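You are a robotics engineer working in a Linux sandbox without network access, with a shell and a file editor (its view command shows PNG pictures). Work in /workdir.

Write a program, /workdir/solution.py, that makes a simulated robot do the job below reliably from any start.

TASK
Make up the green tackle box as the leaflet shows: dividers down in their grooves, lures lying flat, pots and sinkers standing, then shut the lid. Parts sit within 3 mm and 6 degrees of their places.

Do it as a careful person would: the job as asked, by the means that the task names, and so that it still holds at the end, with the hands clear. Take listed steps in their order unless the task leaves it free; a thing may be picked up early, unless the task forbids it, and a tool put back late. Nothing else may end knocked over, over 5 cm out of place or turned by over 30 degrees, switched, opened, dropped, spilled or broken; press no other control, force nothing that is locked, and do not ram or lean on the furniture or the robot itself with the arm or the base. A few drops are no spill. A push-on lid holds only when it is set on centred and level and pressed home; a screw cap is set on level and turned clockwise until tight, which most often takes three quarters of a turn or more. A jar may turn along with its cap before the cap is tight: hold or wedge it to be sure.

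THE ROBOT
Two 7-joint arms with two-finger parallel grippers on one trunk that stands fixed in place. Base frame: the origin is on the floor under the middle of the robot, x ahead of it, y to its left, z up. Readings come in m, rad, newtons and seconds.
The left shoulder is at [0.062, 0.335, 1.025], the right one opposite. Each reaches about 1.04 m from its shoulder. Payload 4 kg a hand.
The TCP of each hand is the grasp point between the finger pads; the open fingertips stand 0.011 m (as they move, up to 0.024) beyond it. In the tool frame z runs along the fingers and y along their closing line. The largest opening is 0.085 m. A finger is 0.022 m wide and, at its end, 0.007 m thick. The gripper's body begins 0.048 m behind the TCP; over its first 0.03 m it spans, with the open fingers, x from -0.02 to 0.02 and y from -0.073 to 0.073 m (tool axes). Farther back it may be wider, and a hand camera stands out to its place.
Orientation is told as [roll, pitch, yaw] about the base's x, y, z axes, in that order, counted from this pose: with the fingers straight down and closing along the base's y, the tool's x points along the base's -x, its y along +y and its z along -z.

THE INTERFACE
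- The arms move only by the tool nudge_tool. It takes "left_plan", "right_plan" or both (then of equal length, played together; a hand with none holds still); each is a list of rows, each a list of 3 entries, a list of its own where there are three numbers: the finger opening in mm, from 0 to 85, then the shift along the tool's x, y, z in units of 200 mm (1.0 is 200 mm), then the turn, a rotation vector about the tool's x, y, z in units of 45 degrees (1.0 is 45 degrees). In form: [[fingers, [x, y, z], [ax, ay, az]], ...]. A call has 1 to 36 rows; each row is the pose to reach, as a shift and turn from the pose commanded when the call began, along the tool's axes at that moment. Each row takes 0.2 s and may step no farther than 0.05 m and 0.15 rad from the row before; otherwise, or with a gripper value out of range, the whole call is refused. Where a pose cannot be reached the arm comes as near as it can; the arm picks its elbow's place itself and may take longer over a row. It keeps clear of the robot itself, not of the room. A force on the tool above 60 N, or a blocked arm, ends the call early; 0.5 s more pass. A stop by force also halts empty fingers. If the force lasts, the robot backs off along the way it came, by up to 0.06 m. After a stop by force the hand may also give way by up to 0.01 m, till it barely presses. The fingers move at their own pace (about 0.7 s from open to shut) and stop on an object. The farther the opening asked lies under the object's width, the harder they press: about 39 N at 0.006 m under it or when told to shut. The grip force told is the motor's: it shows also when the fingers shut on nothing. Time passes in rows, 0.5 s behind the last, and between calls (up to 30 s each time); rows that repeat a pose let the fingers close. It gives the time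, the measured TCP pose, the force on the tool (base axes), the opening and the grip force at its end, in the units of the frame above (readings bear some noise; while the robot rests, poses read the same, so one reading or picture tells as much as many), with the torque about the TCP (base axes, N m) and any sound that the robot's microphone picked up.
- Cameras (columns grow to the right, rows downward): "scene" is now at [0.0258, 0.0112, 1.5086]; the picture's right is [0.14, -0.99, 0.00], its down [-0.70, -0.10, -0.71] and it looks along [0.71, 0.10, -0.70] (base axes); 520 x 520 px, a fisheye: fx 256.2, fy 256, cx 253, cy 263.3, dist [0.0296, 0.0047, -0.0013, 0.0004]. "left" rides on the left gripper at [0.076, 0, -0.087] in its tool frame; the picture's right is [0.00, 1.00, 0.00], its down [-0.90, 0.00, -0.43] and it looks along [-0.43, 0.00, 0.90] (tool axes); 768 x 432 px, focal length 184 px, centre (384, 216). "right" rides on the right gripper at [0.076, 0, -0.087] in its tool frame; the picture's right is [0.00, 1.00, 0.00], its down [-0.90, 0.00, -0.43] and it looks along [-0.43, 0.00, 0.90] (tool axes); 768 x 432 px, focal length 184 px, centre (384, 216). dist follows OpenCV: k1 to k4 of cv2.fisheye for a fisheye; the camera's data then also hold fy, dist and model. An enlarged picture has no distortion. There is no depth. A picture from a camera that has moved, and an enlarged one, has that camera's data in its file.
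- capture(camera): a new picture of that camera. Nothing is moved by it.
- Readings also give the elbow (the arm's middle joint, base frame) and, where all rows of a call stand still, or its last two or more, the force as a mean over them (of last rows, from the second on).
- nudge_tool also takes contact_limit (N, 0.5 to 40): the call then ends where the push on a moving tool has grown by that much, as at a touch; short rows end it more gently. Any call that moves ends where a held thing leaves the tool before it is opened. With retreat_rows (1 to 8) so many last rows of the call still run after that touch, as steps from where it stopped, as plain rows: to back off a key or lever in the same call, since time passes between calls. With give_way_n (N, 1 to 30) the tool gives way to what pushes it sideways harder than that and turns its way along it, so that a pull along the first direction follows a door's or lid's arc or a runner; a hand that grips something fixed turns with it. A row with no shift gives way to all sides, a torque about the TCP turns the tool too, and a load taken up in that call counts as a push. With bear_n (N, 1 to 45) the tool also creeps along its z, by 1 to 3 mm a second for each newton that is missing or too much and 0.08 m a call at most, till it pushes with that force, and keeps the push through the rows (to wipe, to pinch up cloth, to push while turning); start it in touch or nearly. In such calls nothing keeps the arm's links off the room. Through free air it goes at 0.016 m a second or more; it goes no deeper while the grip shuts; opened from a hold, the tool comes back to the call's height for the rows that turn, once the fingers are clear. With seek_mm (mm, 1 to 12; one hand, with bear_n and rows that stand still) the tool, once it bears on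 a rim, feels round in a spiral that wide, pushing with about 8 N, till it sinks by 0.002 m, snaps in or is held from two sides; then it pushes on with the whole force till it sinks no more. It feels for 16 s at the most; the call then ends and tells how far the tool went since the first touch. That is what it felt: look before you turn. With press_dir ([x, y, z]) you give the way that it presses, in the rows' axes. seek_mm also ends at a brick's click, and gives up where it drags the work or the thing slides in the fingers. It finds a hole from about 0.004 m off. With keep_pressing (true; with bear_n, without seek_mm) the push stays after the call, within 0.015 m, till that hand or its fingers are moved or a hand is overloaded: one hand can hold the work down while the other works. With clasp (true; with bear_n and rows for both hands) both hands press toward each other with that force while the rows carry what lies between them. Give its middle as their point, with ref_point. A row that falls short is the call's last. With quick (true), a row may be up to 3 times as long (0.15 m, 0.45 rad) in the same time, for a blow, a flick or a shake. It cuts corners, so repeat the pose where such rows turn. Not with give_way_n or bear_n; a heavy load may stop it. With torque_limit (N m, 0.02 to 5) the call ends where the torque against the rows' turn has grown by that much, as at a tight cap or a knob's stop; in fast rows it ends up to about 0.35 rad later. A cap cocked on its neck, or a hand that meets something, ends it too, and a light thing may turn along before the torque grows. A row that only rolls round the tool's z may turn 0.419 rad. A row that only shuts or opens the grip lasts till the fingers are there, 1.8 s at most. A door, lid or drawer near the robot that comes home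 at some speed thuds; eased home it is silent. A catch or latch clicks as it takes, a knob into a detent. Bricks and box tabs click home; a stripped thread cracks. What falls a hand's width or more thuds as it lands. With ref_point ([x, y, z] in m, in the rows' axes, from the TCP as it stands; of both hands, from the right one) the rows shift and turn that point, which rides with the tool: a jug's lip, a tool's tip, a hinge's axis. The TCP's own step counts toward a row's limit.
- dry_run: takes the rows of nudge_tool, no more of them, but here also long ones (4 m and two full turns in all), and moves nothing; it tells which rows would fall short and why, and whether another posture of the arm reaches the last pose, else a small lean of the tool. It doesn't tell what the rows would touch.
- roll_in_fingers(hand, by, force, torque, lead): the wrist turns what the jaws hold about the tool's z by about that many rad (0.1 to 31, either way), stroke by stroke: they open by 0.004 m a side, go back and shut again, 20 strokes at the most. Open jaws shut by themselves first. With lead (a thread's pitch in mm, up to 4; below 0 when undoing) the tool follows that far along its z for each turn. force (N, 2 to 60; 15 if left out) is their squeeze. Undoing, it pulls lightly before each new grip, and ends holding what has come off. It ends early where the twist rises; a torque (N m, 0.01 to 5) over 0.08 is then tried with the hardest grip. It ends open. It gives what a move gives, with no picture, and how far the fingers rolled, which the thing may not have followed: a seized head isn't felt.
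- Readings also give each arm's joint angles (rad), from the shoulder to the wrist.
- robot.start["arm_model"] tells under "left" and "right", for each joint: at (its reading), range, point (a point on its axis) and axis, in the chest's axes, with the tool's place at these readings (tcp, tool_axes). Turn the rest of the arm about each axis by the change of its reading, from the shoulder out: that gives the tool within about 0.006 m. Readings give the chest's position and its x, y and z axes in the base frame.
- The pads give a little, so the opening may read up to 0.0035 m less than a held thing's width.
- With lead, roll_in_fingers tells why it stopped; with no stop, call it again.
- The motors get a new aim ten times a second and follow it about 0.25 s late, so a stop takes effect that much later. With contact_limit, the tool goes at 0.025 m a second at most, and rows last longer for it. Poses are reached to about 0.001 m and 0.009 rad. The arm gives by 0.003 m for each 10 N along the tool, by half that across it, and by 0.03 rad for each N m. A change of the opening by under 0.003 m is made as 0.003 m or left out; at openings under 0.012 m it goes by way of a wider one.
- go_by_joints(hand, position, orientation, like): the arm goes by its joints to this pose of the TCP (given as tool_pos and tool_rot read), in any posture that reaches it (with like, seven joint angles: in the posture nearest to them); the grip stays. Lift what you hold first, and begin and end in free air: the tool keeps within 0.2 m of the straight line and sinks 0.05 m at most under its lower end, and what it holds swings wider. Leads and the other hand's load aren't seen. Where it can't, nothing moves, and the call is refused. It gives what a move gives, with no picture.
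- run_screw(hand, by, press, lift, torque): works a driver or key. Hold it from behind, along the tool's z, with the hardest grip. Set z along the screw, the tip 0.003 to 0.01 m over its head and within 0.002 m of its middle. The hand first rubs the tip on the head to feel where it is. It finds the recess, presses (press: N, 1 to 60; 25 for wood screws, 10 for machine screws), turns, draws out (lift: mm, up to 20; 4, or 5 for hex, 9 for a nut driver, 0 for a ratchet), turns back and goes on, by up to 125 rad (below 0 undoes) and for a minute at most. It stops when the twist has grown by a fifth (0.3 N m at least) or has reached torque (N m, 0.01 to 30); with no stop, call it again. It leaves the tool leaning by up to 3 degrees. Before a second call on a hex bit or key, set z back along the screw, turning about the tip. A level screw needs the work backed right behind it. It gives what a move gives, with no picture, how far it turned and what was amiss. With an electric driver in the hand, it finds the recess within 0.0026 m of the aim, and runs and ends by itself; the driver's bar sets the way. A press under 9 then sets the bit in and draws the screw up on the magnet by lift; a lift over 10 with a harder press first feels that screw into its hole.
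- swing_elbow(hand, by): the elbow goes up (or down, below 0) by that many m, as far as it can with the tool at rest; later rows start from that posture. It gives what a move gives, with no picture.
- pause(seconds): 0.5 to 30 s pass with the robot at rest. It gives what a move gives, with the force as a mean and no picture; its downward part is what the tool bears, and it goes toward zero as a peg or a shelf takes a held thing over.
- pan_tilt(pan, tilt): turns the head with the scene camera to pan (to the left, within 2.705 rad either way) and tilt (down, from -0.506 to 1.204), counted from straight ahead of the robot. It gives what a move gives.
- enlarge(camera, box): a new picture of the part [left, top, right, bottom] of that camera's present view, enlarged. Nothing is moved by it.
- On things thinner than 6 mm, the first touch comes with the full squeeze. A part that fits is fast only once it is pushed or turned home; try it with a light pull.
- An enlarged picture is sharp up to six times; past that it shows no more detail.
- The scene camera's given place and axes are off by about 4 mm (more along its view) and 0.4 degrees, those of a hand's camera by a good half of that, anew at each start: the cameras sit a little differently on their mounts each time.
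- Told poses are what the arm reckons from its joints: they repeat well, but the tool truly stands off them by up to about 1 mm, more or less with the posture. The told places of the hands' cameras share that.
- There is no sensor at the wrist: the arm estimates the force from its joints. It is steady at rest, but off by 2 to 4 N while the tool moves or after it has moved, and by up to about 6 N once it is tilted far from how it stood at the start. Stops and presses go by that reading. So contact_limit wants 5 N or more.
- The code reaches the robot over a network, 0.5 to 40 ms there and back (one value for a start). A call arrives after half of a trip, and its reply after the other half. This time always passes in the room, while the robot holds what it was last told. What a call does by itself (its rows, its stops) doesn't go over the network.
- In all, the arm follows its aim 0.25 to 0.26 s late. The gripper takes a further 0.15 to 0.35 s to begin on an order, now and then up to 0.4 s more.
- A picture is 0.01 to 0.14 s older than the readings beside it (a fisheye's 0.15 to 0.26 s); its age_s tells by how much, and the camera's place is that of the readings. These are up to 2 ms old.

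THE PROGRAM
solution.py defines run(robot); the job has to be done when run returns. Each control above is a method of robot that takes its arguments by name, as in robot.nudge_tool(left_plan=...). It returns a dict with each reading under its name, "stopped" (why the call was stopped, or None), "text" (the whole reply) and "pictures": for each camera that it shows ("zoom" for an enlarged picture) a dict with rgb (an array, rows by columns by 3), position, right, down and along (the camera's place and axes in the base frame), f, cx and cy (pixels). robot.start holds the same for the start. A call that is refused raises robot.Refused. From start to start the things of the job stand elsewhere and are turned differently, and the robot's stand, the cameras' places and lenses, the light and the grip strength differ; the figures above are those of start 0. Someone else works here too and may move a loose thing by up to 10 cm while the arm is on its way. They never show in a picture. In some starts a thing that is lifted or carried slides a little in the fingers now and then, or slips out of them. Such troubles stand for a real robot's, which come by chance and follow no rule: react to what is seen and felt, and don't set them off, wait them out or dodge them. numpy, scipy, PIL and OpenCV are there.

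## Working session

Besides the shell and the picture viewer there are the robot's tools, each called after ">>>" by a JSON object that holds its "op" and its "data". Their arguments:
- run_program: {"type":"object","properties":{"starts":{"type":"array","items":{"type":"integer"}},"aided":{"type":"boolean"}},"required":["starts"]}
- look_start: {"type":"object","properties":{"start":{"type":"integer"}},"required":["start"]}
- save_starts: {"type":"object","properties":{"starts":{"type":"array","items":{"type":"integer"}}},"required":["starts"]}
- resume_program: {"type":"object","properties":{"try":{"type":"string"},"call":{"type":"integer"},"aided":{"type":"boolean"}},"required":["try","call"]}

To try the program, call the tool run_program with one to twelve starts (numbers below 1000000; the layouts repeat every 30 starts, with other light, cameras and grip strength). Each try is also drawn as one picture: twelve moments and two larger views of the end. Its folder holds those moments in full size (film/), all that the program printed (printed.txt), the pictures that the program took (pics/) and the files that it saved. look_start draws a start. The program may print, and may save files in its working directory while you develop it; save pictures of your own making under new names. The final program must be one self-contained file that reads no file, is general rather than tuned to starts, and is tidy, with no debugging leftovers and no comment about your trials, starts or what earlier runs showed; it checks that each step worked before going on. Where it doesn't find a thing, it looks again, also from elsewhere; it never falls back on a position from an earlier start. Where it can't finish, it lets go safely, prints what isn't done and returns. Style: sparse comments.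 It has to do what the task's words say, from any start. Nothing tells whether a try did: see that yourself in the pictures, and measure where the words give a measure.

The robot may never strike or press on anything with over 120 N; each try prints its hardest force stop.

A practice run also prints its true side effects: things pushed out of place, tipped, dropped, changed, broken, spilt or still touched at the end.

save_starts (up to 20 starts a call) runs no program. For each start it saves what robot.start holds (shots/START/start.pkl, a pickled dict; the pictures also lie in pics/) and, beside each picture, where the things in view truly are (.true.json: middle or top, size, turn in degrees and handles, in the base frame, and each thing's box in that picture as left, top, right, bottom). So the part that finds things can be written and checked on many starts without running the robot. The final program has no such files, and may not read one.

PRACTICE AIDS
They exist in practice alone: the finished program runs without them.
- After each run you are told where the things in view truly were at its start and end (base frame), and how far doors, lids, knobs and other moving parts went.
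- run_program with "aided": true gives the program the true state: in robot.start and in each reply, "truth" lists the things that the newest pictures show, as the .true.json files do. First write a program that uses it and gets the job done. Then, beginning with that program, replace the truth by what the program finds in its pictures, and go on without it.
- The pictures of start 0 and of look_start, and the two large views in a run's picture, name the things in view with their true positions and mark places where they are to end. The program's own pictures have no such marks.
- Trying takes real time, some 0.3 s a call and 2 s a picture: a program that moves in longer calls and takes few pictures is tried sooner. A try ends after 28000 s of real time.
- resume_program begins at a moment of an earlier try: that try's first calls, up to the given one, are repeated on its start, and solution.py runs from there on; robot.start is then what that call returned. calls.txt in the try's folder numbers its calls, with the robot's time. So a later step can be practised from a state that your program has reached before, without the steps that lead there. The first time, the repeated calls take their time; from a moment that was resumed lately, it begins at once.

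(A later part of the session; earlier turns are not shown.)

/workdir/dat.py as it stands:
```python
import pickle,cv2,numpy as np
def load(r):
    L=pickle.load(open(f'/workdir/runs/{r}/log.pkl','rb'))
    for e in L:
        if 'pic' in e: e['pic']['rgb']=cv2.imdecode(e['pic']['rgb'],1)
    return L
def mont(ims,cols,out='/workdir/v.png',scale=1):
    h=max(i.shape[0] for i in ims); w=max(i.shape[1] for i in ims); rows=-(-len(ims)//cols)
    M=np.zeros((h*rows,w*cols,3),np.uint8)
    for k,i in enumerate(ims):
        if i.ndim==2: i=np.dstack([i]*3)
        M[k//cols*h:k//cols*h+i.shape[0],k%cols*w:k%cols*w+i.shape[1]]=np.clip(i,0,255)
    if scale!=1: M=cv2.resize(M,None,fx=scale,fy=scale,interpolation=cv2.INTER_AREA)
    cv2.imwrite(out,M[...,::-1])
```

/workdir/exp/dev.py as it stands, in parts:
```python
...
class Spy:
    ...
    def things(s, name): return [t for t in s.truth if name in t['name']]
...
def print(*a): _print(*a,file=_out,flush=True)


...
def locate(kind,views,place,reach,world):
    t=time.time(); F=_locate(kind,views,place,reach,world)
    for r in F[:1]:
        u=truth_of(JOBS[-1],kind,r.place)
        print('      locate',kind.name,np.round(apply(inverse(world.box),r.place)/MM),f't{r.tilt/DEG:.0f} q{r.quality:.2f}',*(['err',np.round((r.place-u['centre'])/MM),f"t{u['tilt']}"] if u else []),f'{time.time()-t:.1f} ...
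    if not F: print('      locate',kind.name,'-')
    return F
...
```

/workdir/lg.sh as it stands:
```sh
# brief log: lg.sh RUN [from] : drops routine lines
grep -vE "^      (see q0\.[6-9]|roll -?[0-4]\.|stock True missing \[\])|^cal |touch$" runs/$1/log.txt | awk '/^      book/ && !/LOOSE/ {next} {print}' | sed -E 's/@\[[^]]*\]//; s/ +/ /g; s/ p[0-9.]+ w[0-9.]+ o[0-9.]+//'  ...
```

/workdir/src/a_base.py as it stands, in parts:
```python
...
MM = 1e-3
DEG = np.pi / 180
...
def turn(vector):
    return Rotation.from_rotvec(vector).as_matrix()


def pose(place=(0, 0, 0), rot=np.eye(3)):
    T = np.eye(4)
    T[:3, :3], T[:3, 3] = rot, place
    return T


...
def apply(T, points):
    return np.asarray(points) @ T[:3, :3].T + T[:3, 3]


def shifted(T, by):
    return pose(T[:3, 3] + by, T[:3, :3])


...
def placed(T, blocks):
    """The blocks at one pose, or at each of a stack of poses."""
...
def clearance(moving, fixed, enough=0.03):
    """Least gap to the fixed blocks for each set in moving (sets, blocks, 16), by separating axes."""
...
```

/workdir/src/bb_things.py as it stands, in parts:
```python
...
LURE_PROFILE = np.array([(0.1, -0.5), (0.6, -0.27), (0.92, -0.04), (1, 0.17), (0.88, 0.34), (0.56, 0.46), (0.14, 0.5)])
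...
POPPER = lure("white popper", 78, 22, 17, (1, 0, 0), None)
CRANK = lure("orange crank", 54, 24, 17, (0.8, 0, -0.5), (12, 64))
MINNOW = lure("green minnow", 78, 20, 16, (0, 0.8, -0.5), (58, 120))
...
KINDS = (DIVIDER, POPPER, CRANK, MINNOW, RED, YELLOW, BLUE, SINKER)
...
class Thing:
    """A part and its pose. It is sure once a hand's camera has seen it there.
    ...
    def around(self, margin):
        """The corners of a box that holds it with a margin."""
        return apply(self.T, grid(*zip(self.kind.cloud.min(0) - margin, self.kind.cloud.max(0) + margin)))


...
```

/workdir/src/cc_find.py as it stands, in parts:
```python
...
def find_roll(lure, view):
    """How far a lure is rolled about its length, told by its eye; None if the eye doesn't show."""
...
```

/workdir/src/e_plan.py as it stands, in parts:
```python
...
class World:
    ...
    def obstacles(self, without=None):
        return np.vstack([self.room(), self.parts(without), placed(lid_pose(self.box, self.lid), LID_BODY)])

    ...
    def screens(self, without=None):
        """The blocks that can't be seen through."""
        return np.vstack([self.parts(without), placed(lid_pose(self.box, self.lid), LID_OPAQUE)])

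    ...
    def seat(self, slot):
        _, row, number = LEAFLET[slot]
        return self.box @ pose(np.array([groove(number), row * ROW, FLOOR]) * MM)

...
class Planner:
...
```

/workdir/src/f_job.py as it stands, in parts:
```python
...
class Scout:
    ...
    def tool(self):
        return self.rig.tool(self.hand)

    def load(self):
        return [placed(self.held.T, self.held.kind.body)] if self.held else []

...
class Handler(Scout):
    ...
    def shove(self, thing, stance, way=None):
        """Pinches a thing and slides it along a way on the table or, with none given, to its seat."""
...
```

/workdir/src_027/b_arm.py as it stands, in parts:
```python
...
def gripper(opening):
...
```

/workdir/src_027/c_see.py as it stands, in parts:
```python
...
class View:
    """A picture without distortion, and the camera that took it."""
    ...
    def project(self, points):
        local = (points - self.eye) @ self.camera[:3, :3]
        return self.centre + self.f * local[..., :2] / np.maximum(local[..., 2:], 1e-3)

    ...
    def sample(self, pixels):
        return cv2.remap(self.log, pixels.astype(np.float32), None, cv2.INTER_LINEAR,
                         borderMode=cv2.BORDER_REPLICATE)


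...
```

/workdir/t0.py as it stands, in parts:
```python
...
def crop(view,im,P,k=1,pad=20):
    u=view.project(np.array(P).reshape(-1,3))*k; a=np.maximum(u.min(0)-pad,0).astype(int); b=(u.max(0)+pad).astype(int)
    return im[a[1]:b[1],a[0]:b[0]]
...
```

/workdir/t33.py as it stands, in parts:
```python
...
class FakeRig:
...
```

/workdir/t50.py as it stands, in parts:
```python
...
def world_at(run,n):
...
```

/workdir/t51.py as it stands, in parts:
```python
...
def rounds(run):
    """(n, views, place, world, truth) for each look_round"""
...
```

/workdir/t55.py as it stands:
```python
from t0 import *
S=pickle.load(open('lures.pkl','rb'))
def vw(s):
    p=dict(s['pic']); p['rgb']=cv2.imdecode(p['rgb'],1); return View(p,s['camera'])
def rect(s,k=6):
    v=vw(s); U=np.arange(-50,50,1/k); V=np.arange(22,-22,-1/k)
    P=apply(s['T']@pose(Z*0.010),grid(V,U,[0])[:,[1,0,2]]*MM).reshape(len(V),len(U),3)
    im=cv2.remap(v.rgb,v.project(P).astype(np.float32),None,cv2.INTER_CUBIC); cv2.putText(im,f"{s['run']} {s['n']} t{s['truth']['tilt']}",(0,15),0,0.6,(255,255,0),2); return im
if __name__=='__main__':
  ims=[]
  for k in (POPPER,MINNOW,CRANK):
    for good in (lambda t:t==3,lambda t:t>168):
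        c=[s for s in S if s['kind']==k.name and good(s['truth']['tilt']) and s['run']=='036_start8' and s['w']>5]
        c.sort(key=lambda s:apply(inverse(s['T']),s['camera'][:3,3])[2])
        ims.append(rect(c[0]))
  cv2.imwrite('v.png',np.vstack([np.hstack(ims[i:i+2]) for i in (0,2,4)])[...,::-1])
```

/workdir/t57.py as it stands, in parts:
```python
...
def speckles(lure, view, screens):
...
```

```bash
cd /workdir && W=130 sh lg.sh 048_start136 | grep -v "^ book" | sed -n '20,110p'
```

```text
[206 247s] put left lean0
[226 266s] take orange crank left lean12
 pinch 18.5->24.0 18N [0. 1. 1.]
[236 287s] put left p-0.4 w24 o33 lean12
[246 303s] take orange crank left p-0.5 w24 o41 lean0
 pinch 18.5->24.0 17N [ 0. 1. -2.]
[261 319s] put left lean0
[275 331s] take white popper left p-0.3 w22 o39 lean0
 pinch 16.5->21.6 17N [-0. -1. 1.]
[292 351s] put left lean0
[312 370s] take green minnow left p-0.4 w20 o37 lean0
 pinch 14.5->20.0 17N [ 1. 0. -0.]
[323 385s] put left lean0
[344 405s] take yellow shot pot left lean0
 pinch 22.5->27.6 17N [ 1. -1. -1.]
[359 426s] put left lean0
[379 445s] take blue swivel pot left lean40
 pinch 22.5->28.1 17N [-1. 2. 1.]
[391 463s] put left lean40
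[412 490s] take red bead pot right lean40
 pinch 22.5->27.6 18N [ 2. -2. 1.]
[426 514s] put right lean40
[449 539s] take sinker left lean45
 pinch 10.8->16.4 18N [ 1. -0. 2.]
[461 562s] put left lean45
[483 589s] take sinker left lean45
 pinch 10.8->15.9 19N [-0. -0. 0.]
[496 610s] put left lean45
[517 644s] take sinker right lean45
 pinch 10.8->15.9 19N [-0. -3. 0.]
[532 671s] put right lean45
[554 701s] check
[554 701s] inspect
[563 722s] flatten orange crank box[-11. -29. 12.]
[571 732s] flatten white popper box[ 72. -30. 12.]
[580 745s] flatten green minnow box[-71. 30. 12.]
[588 756s] clear orange crank box[-15. -30. 12.]
[588 756s] shove orange crank box[-15. -30. 12.] left lean0
 pinch 12.2->16.4 17N [1. 0. 1.]
[607 777s] check
[607 777s] inspect
[617 800s] flatten white popper box[ 71. -29. 12.]
[626 814s] flatten green minnow box[-73. 29. 12.]
[635 835s] flatten orange crank box[-11. -30. 12.]
[642 842s] clear orange crank box[-15. -30. 12.]
[642 842s] shove orange crank box[-15. -30. 12.] left lean0
 pinch 12.2->16.4 18N [ 0. 1. -0.]
[661 863s] check
[661 863s] inspect
[671 887s] clear green minnow box[-72. 34. 12.]
[671 887s] flatten green minnow box[-72. 34. 12.]
 see q0.50 [1. 0.] t25
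 roll -28.0
 roll -5.7
[691 919s] check
[691 919s] inspect
[700 938s] flatten white popper box[ 72. -29. 12.]
[709 952s] flatten orange crank box[-12. -29. 12.]
[718 973s] flatten green minnow box[-72. 30. 12.]
[725 980s] clear orange crank box[-15. -30. 12.]
[725 980s] shove orange crank box[-15. -30. 12.] left lean0
 pinch 12.2->16.8 17N [ 0. -1. 0.]
[748 1004s] check
[748 1004s] inspect
[758 1028s] flatten white popper box[ 71. -30. 12.]
[767 1041s] flatten green minnow box[-72. 30. 12.]
[776 1062s] flatten orange crank box[-11. -30. 12.]
[783 1070s] clear orange crank box[-15. -30. 12.]
[783 1070s] shove orange crank box[-15. -30. 12.] left lean0
 pinch 12.2->15.9 20N [ 1. -0. -0.]
[803 1092s] check
[803 1092s] inspect
[813 1115s] flatten white popper box[ 72. -30. 12.]
[822 1129s] flatten green minnow box[-73. 30. 12.]
[831 1150s] flatten orange crank box[-11. -29. 12.]
[838 1157s] clear orange crank box[-15. -30. 12.]
[838 1157s] shove orange crank box[-15. -30. 12.] left lean0
 pinch 12.2->16.4 18N [ 2. 1. -0.]
[860 1180s] check
[860 1180s] inspect
[870 1204s] flatten white popper box[ 72. -29. 12.]
[879 1217s] flatten green minnow box[-72. 30. 12.]
[888 1239s] flatten orange crank box[-12. -30. 12.]
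[895 1246s] lower_lid left 
[907 1266s] latch
[915 1279s] withdraw
The tackle box is made up and shut.
END divid -1,1,z19,t0 | divid -1,1,z19,t0 | divid -1,0,z19,t0 | divid -1,-0,z19,t0 | divid -0,-0,z19,t0 | divid -1,1,z19,t0 | minn
```

```bash
cd /workdir && W=200 sh lg.sh 048_start143 | grep -v "^ book" | awk '/take white popper/ && !s {s=1} s' | head -120
```

```text
[272 341s] take white popper left lean15
 pinch 16.5->21.6 20N [-0. -1. 3.]
[283 359s] put left p-0.1 w22 o31 lean15
[297 374s] take white popper left p-0.5 w22 o39 lean0
 pinch 16.5->21.6 20N [ 1. -0. 3.]
 [310 387s] stopped in row 4 (left hand): the held thing left the tool
Looking again: stopped in row 4 (left hand): the held thing left the tool; the commanded pose is now the measured one
[311 388s] survey
[318 392s] confirm white popper
 locate white popper [-246. 103. 10.] t8 q0.80 err [-1. 1. 1.] t78 2.2s
 like0.11 like0.15 like0.23 like0.10 like0.16 like0.22 like0.56 like0.29[328 418s] take white popper tilt8 left p-0.0 w22 o39 lean8
 see q0.54 [ 0.8 -1.1] t78
 see q0.53 [ 0.7 -0.9] t78
 pinch 16.5->16.8 1N [-0. 0. 1.]
 pinch 39.0->39.6 0N [-0. 0. 1.]
Looking again: the fingers didn't get the hold they were after
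[341 447s] survey
[348 450s] confirm white popper
 locate white popper [-246. 103. 10.] t7 q0.83 err [-1. 1. 1.] t78 2.3s
 like0.10 like0.13 like0.24 like0.18 like0.18 like0.32 like0.59 like0.57[358 473s] take white popper tilt7 left p-0.2 w22 o39 lean7
 see q0.48 [-0.4 -0.6] t78
 see q0.50 [-0.4 -0.3] t78
 pinch 16.5->16.8 1N [-1. 0. -1.]
 pinch 39.0->39.6 0N [-1. 0. -0.]
Looking again: the fingers didn't get the hold they were after
[374 496s] survey
[381 499s] confirm white popper
 locate white popper [-246. 104. 9.] t6 q0.79 err [-0. 0. -0.] t78 1.8s
 like0.22 like0.21 like0.18 like0.12 like0.54 like0.59 like0.40 like0.24[391 524s] take white popper tilt6 left p-0.1 w22 o39 lean6
 see q0.54 [ 0. -1.2] t78
 see q0.52 [ 0.1 -1.1] t78
 pinch 39.0->38.8 0N [ 0. -1. -1.]
Looking again: the fingers didn't get the hold they were after
[402 539s] survey
[409 543s] confirm white popper
 locate white popper [-247. 102. 11.] t9 q0.71 err [-2. 1. 1.] t78 1.8s
 like0.10 like0.09 like0.11 like0.10 like0.11 like0.15 like0.18 like0.17[419 565s] confirm sinker
 locate sinker [ 69. -138. 12.] t0 q0.63 err [ 0. 1. -2.] t0 2.4s
[429 588s] turn_over white popper tilt9
[429 588s] flatten white popper tilt9
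 see q0.50 [-0.6 -1.3] t78
 see q0.43 [-0.7 -1.2] t78
 roll -28.0
 see q0.51 [-1.8 0. ] t79
 roll -28.0
 see q0.56 [-0.9 0.4] t78
 roll -28.0
 see q0.44 [-3.4 2.2] t78
 roll -28.0
 see q0.41 [-6.8 2.3] t97
 roll -28.0
 see q0.42 [-6.4 1.9] t100
 roll -28.0
 see q0.43 [-7.5 3.6] t78
 roll -28.0
 see q0.38 [-7.6 2.2] t96
 roll -28.0
 see q0.43 [-6.6 1.8] t100
 roll -28.0
 see q0.48 [-2.9 1.1] t78
 roll -28.0
 see q0.39 [-5. 1.5] t97
 roll -28.0
 see q0.42 [-5. 1.] t99
 roll -28.0
 see q0.47 [-3.2 0.8] t78
 roll -28.0
 see q0.49 [-2.4 0.9] t77
 roll -28.0
 see q0.54 [-1.2 0.6] t78
 roll -28.0
 see q0.40 [-3.6 1.1] t78
 roll -28.0
 see q0.48 [-2.7 0.1] t78
 roll -28.0
 see q0.51 [-2.3 0.2] t78
 roll -28.0
 see q0.35 [0.3 2.1] t78
 roll -28.0
[509 664s] confirm white popper tilt9
 locate white popper [-245. 103. 10.] t7 q0.83 err [-1. 0. 0.] t78 2.8s
 like0.22 like0.28 like0.13 like0.09 like0.63 like0.64 like0.23 like0.17[519 688s] take white popper tilt7 left p-0.1 w22 o39 lean5
 see q0.48 [-1.1 -1. ] t78
 see q0.51 [-0.6 -0.4] t78
 pinch 16.5->16.8 2N [-0. -2. 1.]
Looking again: the fingers didn't get the hold they were after
[535 713s] survey
[542 716s] confirm white popper
 locate white popper [-246. 103. 11.] t9 q0.70 err [-2. 1. 1.] t78 2.4s
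 like0.10 like0.11 like0.13 like0.08 like0.23 like0.19 like0.16 like0.16[552 742s] turn_over white popper tilt9
[552 742s] flatten white popper tilt9
 see q0.52 [ 0.6 -1.4] t78
 see q0.42 [-3.4 0.7] t78
 roll -28.0
 see q0.40 [-5.7 1.5] t102
 roll -28.0
 see q0.41 [-4. 0.6] t106
 roll -28.0
 see q0.45 [-2.8 0.4] t111
 roll -28.0
 see q0.38 [-0.2 3.8] t169
 roll -28.0
[581 777s] confirm white popper tilt9
 locate white popper [-229. 85. 9.] t0 q0.74 err [-1. 1. 0.] t172 2.5s
 like0.19 like0.26 like0.22 like0.34 like0.43 like0.69 like0.37 like0.68[591 801s] take white popper left p-0.0 w22 o39 lean0
 pinch 16.5->21.6 20N [-1. -0. 0.]
[602 817s] put left lean0
[623 842s] take green minnow right lean0
 pinch 14.5->20.0 20N [-3. 1. 0.]
[634 862s] put right lean0
 roll -13.1
[652 879s] flatten green minnow box[-73. 31. 12.]
 roll -15.2
[668 898s] take yellow shot pot right p-0.5 w28 o45 lean0
 pinch 22.5->28.0 20N [ 1. 2. -1.]
[680 916s] put right lean0
[698 931s] take blue swivel pot right p-0.1 w28 o45 lean0
 pinch 22.5->28.0 20N [-1. 0. -1.]
[709 946s] put right lean0
[727 963s] take red bead pot right p-0.2 w28 o45 lean0
```

```bash
cd /workdir && cat t0.py t51.py t50.py | head -90; grep -l speckles t*.py; grep -n -B3 -A6 "272 341s" runs/048_start143/log.txt | cut -c1-150
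```

```text
import sys,glob,os,time
for p in sorted(glob.glob('/workdir/src/[a-z]*.py')): exec(compile(open(p).read(),p,'exec'))
from dat import *
import geo
def draw(view,items,blockers=(),im=None,k=1):
    im=cv2.resize(view.rgb,None,fx=k,fy=k,interpolation=cv2.INTER_CUBIC) if im is None else im
    for T,shape in items:
        P,N,_=outline(T,shape,view,blockers)
        for u in (view.project(P)+0.5)*k-0.5: cv2.circle(im,(int(u[0]*16),int(u[1]*16)),14,(255,0,255),-1,cv2.LINE_AA,4)
    return im
def crop(view,im,P,k=1,pad=20):
    u=view.project(np.array(P).reshape(-1,3))*k; a=np.maximum(u.min(0)-pad,0).astype(int); b=(u.max(0)+pad).astype(int)
    return im[a[1]:b[1],a[0]:b[0]]
def tbox(truth):
    t=[t for t in truth if 'tackle' in t['name']][0]; return flat_pose(*t['centre'][:2],t['yaw']*DEG)
def diff(T,T0):
    D=inverse(T0)@T; return np.r_[D[:3,3]/MM,Rotation.from_matrix(D[:3,:3]).as_rotvec()/DEG].round(2)
np.set_printoptions(suppress=True,linewidth=200)
def toolpose(read,h): return pose(read[h+'_tool_pos'],Rotation.from_euler('xyz',read[h+'_tool_rot']).as_matrix()@DOWN)
def rectify(view,T,us,vs,k=10,step=2):
    # plane z=0 of T, mm grid
    U=np.arange(us[0],us[1],1/k); V=np.arange(vs[0],vs[1],1/k)
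    P=apply(T,grid(V,U,[0])[:,[1,0,2]]*MM).reshape(len(V),len(U),3)
    im=cv2.remap(view.rgb,view.project(P).astype(np.float32),None,cv2.INTER_CUBIC)
    im=(255*(im/255.)**0.6).astype(np.uint8)
    for u in range(int(np.ceil(us[0]/step))*step,us[1],step):
        for v in range(int(np.ceil(vs[0]/step))*step,vs[1],step):
            cv2.circle(im,(int((u-us[0])*k),int((v-vs[0])*k)),1 if (u%10 or v%10) else 3,(255,0,0),-1)
    for u in range(int(np.ceil(us[0]/10))*10,us[1],10): cv2.putText(im,str(u),(int((u-us[0])*k),12),0,0.45,(0,0,255),1)
    for v in range(int(np.ceil(vs[0]/10))*10,vs[1],10): cv2.putText(im,str(v),(0,int((v-vs[0])*k)),0,0.45,(0,0,255),1)
    return im
from t33 import *
def rounds(run):
    """(n, views, place, world, truth) for each look_round"""
    L=pickle.load(open(f'runs/{run}/log.pkl','rb')); pics=[]
    for e in L:
        if 'pic' in e: pics.append(e)
        if 'round' in e and e['round']:
            d=e['world']; w=World()
            for k in 'front wall box lid rack cards packed'.split(): setattr(w,k,d[k])
            w.loose=[Thing([k for k in KINDS if k.name==n][0],T,sure=s) for n,T,s in d['loose']]
            V=[View(dict(p['pic'],rgb=cv2.imdecode(p['pic']['rgb'],1)),*c) for p,c in zip(pics[-4:],e['round'])]
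            yield pics[-1]['n'],V,e['place'],w,e['truth']
from t33 import *
def world0(run):
    d=[e for e in pickle.load(open(f'runs/{run}/log.pkl','rb')) if 'world0' in e][0]['world0']; w=World()
    for k in 'front wall box lid rack cards'.split(): setattr(w,k,d[k])
    w.loose=[Thing([k for k in KINDS if k.name==n][0],T) for n,T in d['loose']]; return w
if __name__=='__main__':
    w=world0('030_start24'); P=Planner(FakeRig(),w)
    print(w.front,w.wall,w.box[:2,3],yaw_of(w.box)/DEG,w.lid/DEG,[(c[:2,3].round(2),round(yaw_of(c)/DEG)) for c in w.cards])
    print([(t.kind.name,t.place.round(3)) for t in w.loose if not P.gets(t)],[s for s in range(15) if not P.ahead(s).reaches(s)])
    cov=[t for t in w.loose if not P.gets(t)]
    for T in P.box_places(unit(w.box[:3,3]-cov[0].place),0.046):
        Q=P.supposing(box=T); print((T-w.box)[:2,3].round(3),[Q.gets(t) for t in cov],[s for s in range(15) if not Q.ahead(s).reaches(s)],bool(Q.lid_way()))
def world_at(run,n):
    L=pickle.load(open(f'runs/{run}/log.pkl','rb')); last=0; out=None
    for e in L:
        last=e.get('n',last)
        if 'round' in e and last<=n: out=e
    d=out['world']; w=World()
    for k in 'front wall box lid rack cards packed'.split(): setattr(w,k,d[k])
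    w.loose=[Thing([k for k in KINDS if k.name==n][0],T,sure=s) for n,T,s in d['loose']]; return w,out
t57.py
64-      see q0.77 [0.  0.7] t3
65-      roll 0.1
66-      book 6 [-0.9  0.2 -0. ] -0.1 q0.77 
67:[272 341s] take white popper@[0.499 0.206 0.748] left p1.8 w22 o39 lean15
68-      see q0.89 [0.4 0.2] t3
69-      see q0.86 [-0.1  0.4] t3
70-      pinch 16.5->21.6 20N [-0. -1.  3.]
71-[283 359s] put left p-0.1 w22 o31 lean15
72-   [293 370s] stopped in row 3 (left hand): touch
73-      see q0.91 [-0.8  0.1] t3
```

```bash
cd /workdir && cat t57.py; cat > t80.py <<'E'
from t51 import *
def kindof(n): return [k for k in KINDS if k.name==n][0]
def faces_of(run):
    L=pickle.load(open(f'runs/{run}/log.pkl','rb')); F={}
    for e in L:
        if 'pic' in e and 'take' in e['by'] and e.get('fits') and isinstance(e['fits'][-1]['shape'],list) and isinstance(e['fits'][-1]['shape'][0],str):
            k=kindof(e['fits'][-1]['shape'][0])
            if k.form=='lure' and len(F.setdefault(k,[]))<2:
                f=max(e['fits'],key=lambda f:f['q'])
                v=View(dict(e['pic'],rgb=cv2.imdecode(e['pic']['rgb'],1)),f['camera'])
                F[k].append((Thing(k,f['T']),v))
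    return F
if __name__=='__main__':
    run='048_start143'; F=faces_of(run); rows=[]
    def im(p): return cv2.resize(np.clip(128+p*4000,0,255).astype(np.uint8),None,fx=2,fy=2)
    def pic(t,v): return cv2.resize(crop(v,v.rgb,t.around(0.004),pad=4),(260,160))
    def add(items):
        a=[np.dstack([im(speckles(t,v,np.zeros((0,16))))]*3) for t,v in items]; b=[pic(t,v) for t,v in items]
        while len(a)<4: a.append(a[0]*0); b.append(b[0]*0)
        rows.append(np.hstack(b)); rows.append(np.hstack(a))
    add(F[POPPER])
    for n,V,place,w,tr in rounds(run):
        if n in range(318,330) or n in range(582,592):
            t=locate(POPPER,V,place,0.024,w)[0]; add([(t,v) for v in V])
    cv2.imwrite('v.png',np.vstack(rows)[...,::-1])
E
python t80.py
```

```text
from t55 import *
def speckles(lure, view, screens):
    kind = lure.kind
    along, angle = np.meshgrid(np.linspace(-0.3, 0.27, 130), np.linspace(-1, 1, 80))
    radius = np.interp(along, [-0.5, -0.27, -0.04, 0.17, 0.34], [0.1, 0.6, 0.92, 1, 0.88])
    points = np.dstack([along, radius * np.sin(angle) / 2, radius * np.cos(angle) / 2]) * np.ptp(kind.cloud, axis=0)
    points = apply(lure.T, points + kind.middle)
    light = view.sample(view.project(points)).mean(2)
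    fine = np.clip(cv2.GaussianBlur(light, (0, 0), 0.8) - cv2.GaussianBlur(light, (0, 0), 3), -0.03, 0.03)
    blocked = hidden(view.eye, points.reshape(-1, 3), np.vstack([view.blockers, *screens])).reshape(light.shape)
    return fine * ~ndimage.binary_dilation(blocked, iterations=4)
def like(a,b):
    m=cv2.matchTemplate(b,a[18:-18,8:-8],cv2.TM_CCORR_NORMED); return m.max(),np.unravel_index(m.argmax(),m.shape)
if __name__=='__main__':
  ref={};R=[];ims=[]
  for s in S:
    k=[k for k in KINDS if k.name==s['kind']][0]; t=s['truth']['tilt']
    if abs(s['T'][2,2])<0.99: continue
    v=vw(s); v.blockers=placed(s['tool'],gripper(s['w'])); sp=speckles(Thing(k,s['T']),v,s['blockers']); key=(s['run'],k.name)
    d=apply(inverse(s['T']),v.eye)[2]
    ref.setdefault(key,[])
    if len(ref[key])<2:
        if t==3: ref[key].append(sp)
        if len(ref[key])==2 and k is POPPER: ims.append(sp)
        continue
    m,at=like(ref[key][1],sp)
    R.append(((k.name[:3],'t3' if t==3 else 'up' if t<30 else 'flip' if t>150 else 'edge','shut' if s['w']<5 else 'open'),m))
  for key in sorted({r[0] for r in R}):
    a=np.array([r[1] for r in R if r[0]==key]); print(*key,len(a),np.nanquantile(a,[0,.05,.25,.5,.95,1]).round(2))
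  cv2.imwrite('v.png',cv2.resize(np.vstack([np.hstack(ims[i:i+4]) for i in (0,4,8,12)])*4000+128,None,fx=2,fy=2))
```

View /workdir/v.png

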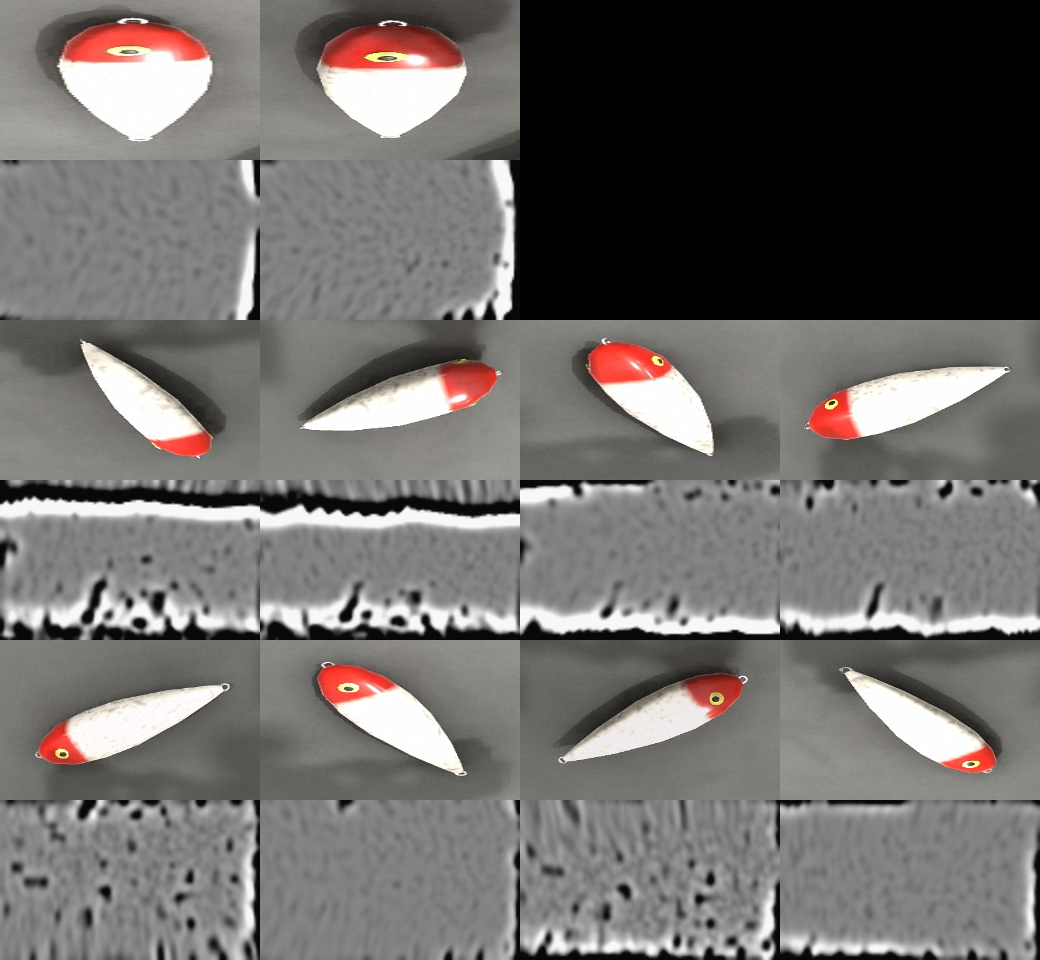

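```bash
cd /workdir && cat > t81.py <<'E'
from t80 import *
import geo
S=[]
for f in sorted(glob.glob('runs/0[34]*/log.pkl')):
    run=f.split('/')[1]
    if int(run[:3])<36: continue
    txt=open(f.replace('.pkl','.txt')).read()
    if ' like' not in txt: continue
    try: F=faces_of(run)
    except Exception as e: print(run,e); continue
    for n,V,place,w,tr in rounds(run):
        for k in (POPPER,CRANK,MINNOW):
            t=[t for t in tr or [] if k.name in t['name'] and np.linalg.norm(place-t['centre'])<0.015]
            if t and np.linalg.norm(V[0].eye-place)<0.26 and not any(o.kind is k for o in w.things()):
                r=locate(k,V,place,0.024,w)
                if r:
                    S.append(dict(run=run,n=n,kind=k.name,tilt=t[0]['tilt'],T=r[0].T,V=[(v.rgb,v.f,v.centre,v.camera,v.blockers) for v in V],screens=w.screens(),F=[(th.T,(v.rgb,v.f,v.centre,v.camera,v.blockers)) for th,v in F.get(k,[])]))
                    print(run,n,k.name,t[0]['tilt'],round(r[0].tilt/DEG),[None if (x:=find_roll(r[0],v)) is None else round(x/DEG) for v in V],flush=True)
pickle.dump(S,open('/tmp/lures.pkl','wb'))
E
time python t81.py 2>&1 | sort -k3,4 -k5,5n | cut -c1-90
```

```text
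037_start8 104 green minnow 3 0 [-1, 0, 0, 0]
042_start128 469 green minnow 3 0 [-1, -3, 0, -1]
042_start127 697 green minnow 25 0 [-18, -18, -19, -20]
042_start128 358 green minnow 25 0 [None, None, None, None]
037_start8 142 green minnow 76 11 [None, None, None, None]
037_start5 178 green minnow 163 0 [37, 33, 33, 36]
037_start5 211 green minnow 171 0 [0, 6, 4, -1]
037_start16 154 orange crank 3 0 [-7, -6, -6, -6]
037_start8 179 orange crank 3 0 [0, 0, 3, 4]
042_start127 844 orange crank 3 0 [0, 1, -1, 0]
048_start140 1124 orange crank 3 0 [-4, 0, 2, -1]
048_start140 1184 orange crank 3 0 [-8, -3, -2, -5]
048_start140 1243 orange crank 3 0 [-8, -4, 0, -5]
048_start140 890 orange crank 3 0 [-7, -4, -2, -5]
048_start143 1040 orange crank 3 0 [2, 4, 4, 3]
048_start143 1101 orange crank 3 0 [2, 3, 1, -1]
048_start143 1160 orange crank 3 0 [1, 2, 0, -1]
048_start143 1219 orange crank 3 0 [3, 5, 3, 3]
048_start143 1278 orange crank 3 0 [3, 2, 1, 2]
048_start143 1354 orange crank 3 0 [1, 1, 1, 2]
048_start143 1494 orange crank 3 0 [4, 4, 2, 2]
048_start134 993 white popper 3 0 [1, 5, 2, 0]
037_start8 56 white popper 25 0 [-26, -34, -28, -24]
048_start134 1033 white popper 25 0 [-23, -24, -26, -24]
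048_start134 464 white popper 25 0 [-29, -31, -37, -33]
048_start134 906 white popper 25 0 [-28, -30, -33, -30]
048_start140 1021 white popper 25 0 [-26, -27, -26, -26]
048_start143 327 white popper 78 9 [None, None, None, None]
048_start143 357 white popper 78 6 [None, None, 68, 69]
048_start143 390 white popper 78 7 [69, None, None, None]
048_start143 418 white popper 78 6 [None, None, 69, 69]
048_start143 518 white popper 78 7 [69, 65, None, None]
048_start143 551 white popper 78 5 [70, 69, None, None]
037_start5 59 white popper 128 0 [-37, None, None, -36]
038_start120 264 white popper 164 0 [24, 24, 21, 23]
037_start16 58 white popper 172 0 [2, 1, -7, -8]
037_start5 91 white popper 172 0 [3, 13, 7, -3]
038_start120 291 white popper 172 0 [11, 3, -4, 1]
048_start140 900 white popper 172 0 [12, 6, 3, 8]
048_start143 590 white popper 172 0 [7, 4, -5, -4]
real	1m11.918s
user	1m26.182s
sys	0m5.416s
```

```bash
cd /workdir && cat > t82.py <<'E'
from t80 import *
R=[]
for f in sorted(glob.glob('runs/04[2-8]*/log.pkl')):
    run=f.split('/')[1]
    try: F=faces_of(run)
    except Exception as e: continue
    o=[]
    for t,v in F.get(POPPER,[]):
        along, angle = np.meshgrid(np.linspace(-0.3, 0.22, 60), np.linspace(-1, 1, 40))
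        radius = np.interp(along, *LURE_PROFILE.T[::-1]) / 2
        P = apply(t.T,np.dstack([along, radius * np.sin(angle), radius * np.cos(angle)]) * np.ptp(t.kind.cloud, axis=0)+t.kind.middle)
        c=np.exp(v.sample(v.project(P)))-12
        fine=cv2.GaussianBlur(np.log(c+12).mean(2),(0,0),0.5)-cv2.GaussianBlur(np.log(c+12).mean(2),(0,0),1.5)
        o.append(f"{np.median(c.reshape(-1,3),0).round()} {np.median(np.abs(fine[8:-8,4:-4]))*1000:.1f}")
    if o: print(run,*o)
E
python t82.py
```

```text
042_start122 [241. 231. 213.] 6.5 [222. 208. 187.] 9.6
042_start125 [223. 216. 189.] 8.4 [177. 171. 150.] 9.5
042_start126 [253. 252. 241.] 2.6 [239. 235. 217.] 6.4
042_start127 [239. 234. 211.] 7.4 [199. 194. 172.] 9.5
042_start128 [250. 255. 254.] 0.6 [254. 254. 254.] 0.7
042_start129 [243. 234. 218.] 5.4 [219. 206. 186.] 8.6
042_start130 [237. 244. 253.] 1.4 [176. 170. 161.] 9.4
042_start131 [246. 246. 240.] 3.3 [237. 236. 225.] 7.3
048_start132 [237. 223. 206.] 7.4 [214. 200. 181.] 9.5
048_start133 [254. 254. 248.] 3.2 [241. 234. 208.] 4.4
048_start134 [222. 219. 215.] 8.9 [211. 208. 204.] 11.5
048_start135 [254. 254. 247.] 2.8 [242. 243. 214.] 8.1
048_start136 [238. 234. 222.] 7.3 [198. 192. 179.] 10.6
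048_start137 [204. 195. 179.] 8.5 [64. 62. 58.] 7.1
048_start138 [223. 220. 214.] 6.2 [231. 228. 223.] 4.7
048_start140 [227. 223. 213.] 4.6 [212. 206. 193.] 7.8
048_start141 [250. 251. 250.] 5.1 [195. 196. 194.] 9.7
048_start142 [253. 252. 244.] 1.7 [217. 206. 180.] 7.9
048_start143 [254. 254. 254.] 0.8 [254. 254. 254.] 0.9
```

```bash
cd /workdir && cat t32.py; python t32.py 048_start136 554 660 | cut -c1-200 | head; awk '/\[563 722s\]/,/\[607 777s\]/' runs/048_start136/log.txt | cut -c1-130;  awk '/\[635 835s\]/,/\[661 863s\]/' runs/048_start136/log.txt | cut -c1-130
```

```text
import pickle,sys,numpy as np
# truth of the box's contents, in its frame, whenever it changes
L=pickle.load(open(f'runs/{sys.argv[1]}/log.pkl','rb')); a,b=map(int,sys.argv[2:4]); last={}; B=None; lastB=None
for e in L:
    if 'pic' not in e or not e.get('truth') or not a<=e['n']<=b: continue
    t=[t for t in e['truth'] if 'tackle' in t['name']]
    if not t: continue
    t=t[0]; c,s=np.cos(np.radians(t['yaw'])),np.sin(np.radians(t['yaw'])); out=[]
    B=np.array([*t['centre'][:2],t['yaw']/500])
    if lastB is None or np.abs(B-lastB).max()>0.0015: out.append(f"BOX {t['centre'][:2]} {t['yaw']}"); lastB=B
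    for u in e['truth']:
        if u is t: continue
        d=(np.array(u['centre'])-t['centre'])*1e3; p=np.array([c*d[0]+s*d[1],-s*d[0]+c*d[1],u['centre'][2]*1e3-740,u.get('tilt',0)/3,((u['yaw']-t['yaw']+90)%180-90)*('lure' in u['name'])])
        if abs(p[0])>125 or abs(p[1])>62 or p[2]>50: continue
        k=(u['name'],round(p[0]/24*2) if 'sinker' in u['name'] or 'divider' in u['name'] else 0, p[1]>0)
        if k not in last or np.abs(last[k]-p).max()>1.9:
            if not('divider' in u['name'] and u['tilt']<2 and p[2]<20): out.append(f"{u['name'].split()[1][:5]} {p[0]:.0f},{p[1]:.0f},z{p[2]:.0f} t{u['tilt']} y{p[4]:.0f}")
            last[k]=p
    if out: print(e['n'],e['by'][:2],' | '.join(out))
554 ['see', 'g'] BOX [0.567, -0.003] 146.0 | minno -72,30,z12 t3 y0 | poppe 71,-30,z12 t3 y-1 | crank -13,-29,z12 t3 y0 | shot -0,29,z17 t0 y-0 | swive 48,30,z17 t0 y0 | bead -72,-29,z17 t0 y0 | sinke
660 ['see_box', 'verify'] minno -73,34,z11 t25 y0 | crank -13,-29,z12 t3 y2
[563 722s] flatten orange crank@[0.594 0.015 0.753] box[-11. -29.  12.]
      see q0.72 [1.2 0.2] t3
      see q0.66 [ 2.8 -0.8] t3
      roll 0.4
      book 6 [-2.9 -0.3  0. ] 1.1 q0.66 LOOSE
[571 732s] flatten white popper@[0.525 0.062 0.753] box[ 72. -30.  12.]
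      see q0.88 [0. 0.] t3
      see q0.84 [-0.   0.4] t3
      roll -0.2
      book 7 [-0.5  0.1  0. ] -0.0 q0.84 
[580 745s] flatten green minnow@[ 0.609 -0.068  0.752] box[-71.  30.  12.]
      see q0.75 [ 0.4 -0.4] t3
      see q0.65 [ 0.9 -0.4] t3
      roll 0.9
      book 8 [-0.6 -0.1  0. ] 1.3 q0.65 
[588 756s] clear orange crank@[0.597 0.013 0.753] box[-15. -30.  12.]
[588 756s] shove orange crank@[0.597 0.013 0.753] box[-15. -30.  12.] left p2.8 w17.663058233381342 o21.163058233381342 lean0
      see q0.66 [-0.3  0.6] t3
      pinch 12.2->16.4 17N [1. 0. 1.]
      see q0.71 [-0.2  0.3] t3
      roll 0.4
      book 6 [ 0.7 -0.5 -0. ] 1.1 q0.71 
[607 777s] check
[635 835s] flatten orange crank@[0.594 0.016 0.753] box[-11. -30.  12.]
      see q0.71 [ 0.8 -0.1] t3
      see q0.66 [ 3.  -1.2] t3
      roll -2.5
      book 6 [-3.  -0.9 -0. ] 0.8 q0.66 LOOSE
[642 842s] clear orange crank@[0.597 0.014 0.753] box[-15. -30.  12.]
[642 842s] shove orange crank@[0.597 0.014 0.753] box[-15. -30.  12.] left p3.3 w17.663058233381342 o21.163058233381342 lean0
      see q0.68 [-0.4  0. ] t3
      pinch 12.2->16.4 18N [ 0.  1. -0.]
      see q0.69 [-0.6  0.2] t3
      roll 0.6
      book 6 [0.4 0.3 0. ] 2.3 q0.69 
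[661 863s] check
```

```bash
cd /workdir && W=130 sh lg.sh 048_start134 | awk '/take sinker/ && !s {s=1} s' | grep -v "^ pinch\|^ roll\|^ see" | head -130
```

```text
[612 864s] take sinker right lean45
[627 885s] put right lean45
[645 900s] take sinker right lean45
[655 914s] put right lean45
 [657 916s] stopped (right hand): the held thing left the tool
Looking again: stopped (right hand): the held thing left the tool; the commanded pose is now the measured one
[658 918s] survey
[665 921s] take sinker right lean45
[676 948s] put right lean45
[694 976s] take sinker right lean45
[710 1006s] put right lean45
[726 1031s] fetch yellow shot pot
[726 1031s] make_room [-0.997 0.008 -0.083]
[726 1031s] draw_box [-0.044 0. 0. ]
[743 1070s] survey
[750 1073s] take yellow shot pot left lean40
[754 1083s] take yellow shot pot left lean40
[767 1105s] put left lean40
[788 1137s] check
[788 1137s] inspect
 book 10 [1.4 3.4 0. ] -0.0 q0.86 LOOSE
[797 1158s] clear blue swivel pot box[49. 33. 17.]
[797 1158s] shove blue swivel pot box[49. 33. 17.] left lean40
[819 1186s] check
[819 1186s] inspect
[828 1209s] flatten orange crank box[-12. -30. 12.]
[837 1223s] flatten white popper box[ 71. -28. 12.]
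 book 7 [ 0.2 5. -0. ] -1.8 q0.73 LOOSE
[860 1242s] flatten green minnow box[-72. 30. 12.]
[869 1255s] clear white popper box[ 72. -25. 12.]
[869 1255s] shove white popper box[ 72. -25. 12.] left lean0
 book 7 [-0.8 4.8 -0. ] -1.3 q0.87 LOOSE
[879 1263s] clear white popper box[ 71. -25. 12.]
 book 7 [-0.8 4.8 -0. ] -1.3 q0.87 LOOSE
[879 1263s] coax white popper box[ 71. -25. 12.] left lean0 [-0.01 -0.001 0. ]
[889 1282s] inspect
 locate white popper [ 72. -29. 12.] t0 q0.83 err [-0. -1. 1.] t25 2.4s
 locate white popper [ 71. -28. 12.] t0 q0.61 err [0. 0. 1.] t25 2.6s
 like0.61 like0.84 like0.56 like0.37 like0.50 like0.67 like0.42 like0.27 book 0 [-0.2 0.7 -0.3] -0.5 q0.91 
[907 1325s] check
[907 1325s] inspect
[915 1345s] flatten orange crank box[-11. -28. 12.]
[923 1358s] flatten green minnow box[-72. 32. 12.]
 book 8 [ 0.4 2.6 -0. ] -3.0 q0.67 LOOSE
[932 1371s] flatten white popper box[ 71. -28. 12.]
 book 7 [-0.1 5.5 -0. ] -1.4 q0.79 LOOSE
[948 1389s] clear white popper box[ 72. -24. 12.]
 book 7 [-0.1 5.5 -0. ] -1.4 q0.79 LOOSE
[948 1389s] take green minnow box[-72. 32. 12.] right lean0
[959 1406s] put right p-0.5 w20 o29 lean0
[975 1425s] inspect
 locate white popper [ 72. -25. 12.] t0 q0.80 err [-1. -0. 1.] t3 3.8s
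 locate white popper [ 71. -25. 12.] t0 q0.67 err [-0. -0. 1.] t3 5.5s
 like0.45 like0.52 like0.58 like0.56 like0.36 like0.40 like0.45 like0.40 book 0 [-0.2 0.6 -0.3] -0.5 q0.91 
 book 7 [-0.6 4.8 0. ] -0.7 q0.67 LOOSE
[994 1471s] clear white popper box[ 71. -25. 12.]
[994 1471s] flatten white popper box[ 71. -25. 12.]
 book 7 [-0.3 5.4 0. ] -1.2 q0.73 LOOSE
[1002 1488s] clear white popper box[ 72. -24. 12.]
 book 7 [-0.3 5.4 0. ] -1.2 q0.73 LOOSE
[1002 1488s] coax white popper box[ 72. -24. 12.] left lean0 [-0.011 -0. 0. ]
[1016 1516s] inspect
 locate white popper [ 72. -29. 12.] t0 q0.83 err [-0. -1. 1.] t25 3.8s
 locate white popper [ 71. -29. 12.] t0 q0.62 err [-1. 0. 1.] t25 4.6s
 like0.59 like0.82 like0.52 like0.31 like0.49 like0.69 like0.39 like0.23 book 0 [-0.2 0.7 -0.1] -0.5 q0.91 
[1034 1560s] take green minnow right p-0.5 w20 o37 lean0
[1051 1586s] put right lean0
[1069 1603s] check
[1069 1603s] inspect
[1078 1625s] flatten orange crank box[-11. -29. 12.]
 book 6 [ 2. 1.2 -0. ] 0.0 q0.68 LOOSE
[1087 1639s] flatten white popper box[ 71. -29. 12.]
 book 7 [ 0.4 5.1 -0. ] -0.5 q0.68 LOOSE
[1107 1656s] flatten green minnow box[-70. 29. 12.]
[1116 1669s] clear white popper box[ 72. -24. 12.]
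[1116 1669s] shove white popper box[ 72. -24. 12.] left lean0
 book 7 [-0.8 4.9 -0. ] -0.0 q0.87 LOOSE
[1126 1677s] clear white popper box[ 71. -25. 12.]
[1126 1677s] shove white popper box[ 71. -25. 12.] left lean0
[1141 1690s] clear orange crank box[-10. -28. 12.]
[1141 1690s] check
[1141 1690s] inspect
 book 12 [ 0. 2.2 -0. ] -0.0 q0.87 LOOSE
[1150 1713s] clear sinker box[84. 32. 15.]
[1150 1713s] check
[1150 1713s] inspect
[1158 1731s] flatten green minnow box[-71. 29. 12.]
[1166 1744s] flatten white popper box[ 72. -29. 12.]
[1174 1755s] flatten orange crank box[-10. -28. 12.]
[1181 1762s] lower_lid left 
[1193 1782s] latch
[1201 1800s] withdraw
The tackle box is made up and shut.
END divid -0,1,z19,t0 | divid 0,1,z19,t0 | divid -0,0,z19,t0 | divid -0,1,z19,t0 | divid 0,1,z19,t0 | divid 0,1,z19,t0 | minno 1,0
```

```bash
cd /workdir && cat src/b_arm.py | sed -n 55,89p; cat > t83.py <<'E'
from t50 import *
w,e=world_at('048_start134',995); P=Planner(FakeRig(),w)
for dy in (3,4,5,6,7,8,10,-5,-8):
    t=Thing(POPPER,w.seat(7)@pose((0,dy*MM,0),turn(Z*-1*DEG)),sure=True); w.loose=[t]; w.packed.pop(7,None)
    t0=time.time(); s=P.shove(t,w.seat(7))
    print(dy,s and (round(s.price,1),s.hand,round(s.hold.width,1),round(s.opening,1),(s.hold.tool[:3,3]/MM).round(),round(clearance(placed(np.array([shifted(t.T@s.hold.tool,k*s.lift) for k in (0,.15,.35)]),gripper(s.opening)),w.obstacles(t)).min()/MM,1)),round(time.time()-t0,1))
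E
python t83.py; awk '/\[869 1255s\]/,/\[889 1282s\]/' runs/048_start134/log.txt | cut -c1-150;
```

```text
        T = np.tile(np.eye(4), (len(q), 1, 1))
        T[:, :3, :3], T[:, :3, 3] = R, t
        return T @ self.tool, np.stack(points, 1), np.stack(axes, 1)

    def solve(self, T, swivel, guess=None):
        """Postures for the poses T with the third joint at swivel, and whether each is sound."""
        place, pointing = T[:, :3, 3], T[:, :3, 2]
        if guess is None:
            q = np.tile([0, 0.7, 0, 1.4, 0, 1.1, 0.0], (len(T), 1))
            wrist = place - 0.31 * pointing - self.points[1]
            q[:, 0] = self.axes[0, 2] * np.arctan2(wrist[:, 1], wrist[:, 0]) + 0.5 * swivel
        else:
            q = guess.copy()
        q[:, 2] = swivel
        free = [0, 1, 3, 4, 5]
        for _ in range(14 if guess is None else 6):
            now, points, axes = self.forward(q)
            z = now[:, None, :3, 2]
            miss = np.hstack([place - now[:, :3, 3], 0.3 * np.cross(z[:, 0], pointing)])
            J = np.concatenate([np.cross(axes, now[:, None, :3, 3] - points),
                                0.3 * (axes - z * (axes * z).sum(2, keepdims=True))], 2)[:, free]
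            step = np.linalg.solve(J @ J.transpose(0, 2, 1) + 1e-4 * np.eye(5), J @ miss[..., None])[..., 0]
            q[:, free] += step * np.minimum(1, 0.5 / (np.abs(step).max(1, keepdims=True) + 1e-9))
            q[:, 3] = np.maximum(q[:, 3], 0.15)
        have, want = now[:, :3, 0], T[:, :3, 0]
        q[:, 6] += np.arctan2((np.cross(have, want) * axes[:, 6]).sum(1), (have * want).sum(1))
        q[:, 6] = (q[:, 6] + np.pi) % (2 * np.pi) - np.pi
        inside = ((q > self.limits[:, 0] + 0.08) & (q < self.limits[:, 1] - 0.08)).all(1)
        return q, inside & (np.linalg.norm(miss, axis=1) < 1.5 * MM)

    def links(self, q):
        T, points, _ = self.forward(q)
        flange = T[:, :3, 3] - 0.2 * T[:, :3, 2]
        line = np.stack([points[:, 1], points[:, 3], points[:, 5], flange], 1)
        return T, rods(line[:, :-1], line[:, 1:], 0.052)
3 (np.float64(3.3), 'left', np.float64(18.9), np.float64(22.4), array([36.,  0., 29.]), np.float64(0.4)) 0.5
4 (np.float64(3.5), 'right', np.float64(10.2), np.float64(17.2), array([-36.,   0.,  30.]), np.float64(0.4)) 0.3
5 (np.float64(3.5), 'right', np.float64(10.2), np.float64(17.2), array([-36.,   0.,  30.]), np.float64(0.4)) 0.2
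6 (np.float64(4.6), 'right', np.float64(10.2), np.float64(13.7), array([-36.,   0.,  30.]), np.float64(0.4)) 0.2
7 (np.float64(4.7), 'right', np.float64(10.2), np.float64(13.7), array([-36.,   0.,  30.]), np.float64(0.4)) 0.2
8 None 0.2
10 None 0.2
-5 (np.float64(2.9), 'right', np.float64(10.2), np.float64(17.2), array([-36.,   0.,  30.]), np.float64(0.9)) 0.3
-8 (np.float64(4.3), 'right', np.float64(10.2), np.float64(13.7), array([-36.,   0.,  30.]), np.float64(0.6)) 0.2
[869 1255s] clear white popper@[0.468 0.007 0.753] box[ 72. -25.  12.]
[869 1255s] shove white popper@[0.468 0.007 0.753] box[ 72. -25.  12.] left p4.7 w10.239505958441722 o13.739505958441722 lean0
      see q0.80 [-0.  -0.1] t3
      see q0.87 [-0.1  0.2] t3
      roll 0.1
      book 7 [-0.8  4.8 -0. ] -1.3 q0.87 LOOSE
[879 1263s] clear white popper@[0.468 0.008 0.753] box[ 71. -25.  12.]
      book 7 [-0.8  4.8 -0. ] -1.3 q0.87 LOOSE
[879 1263s] coax white popper@[0.468 0.008 0.753] box[ 71. -25.  12.] left p0.1 w0 o0 lean0 [-0.01  -0.001  0.   ]
      see q0.67 [-1.1  0.6] t3
   [885 1277s] stopped in row 9 (left hand): touch
[889 1282s] inspect
```

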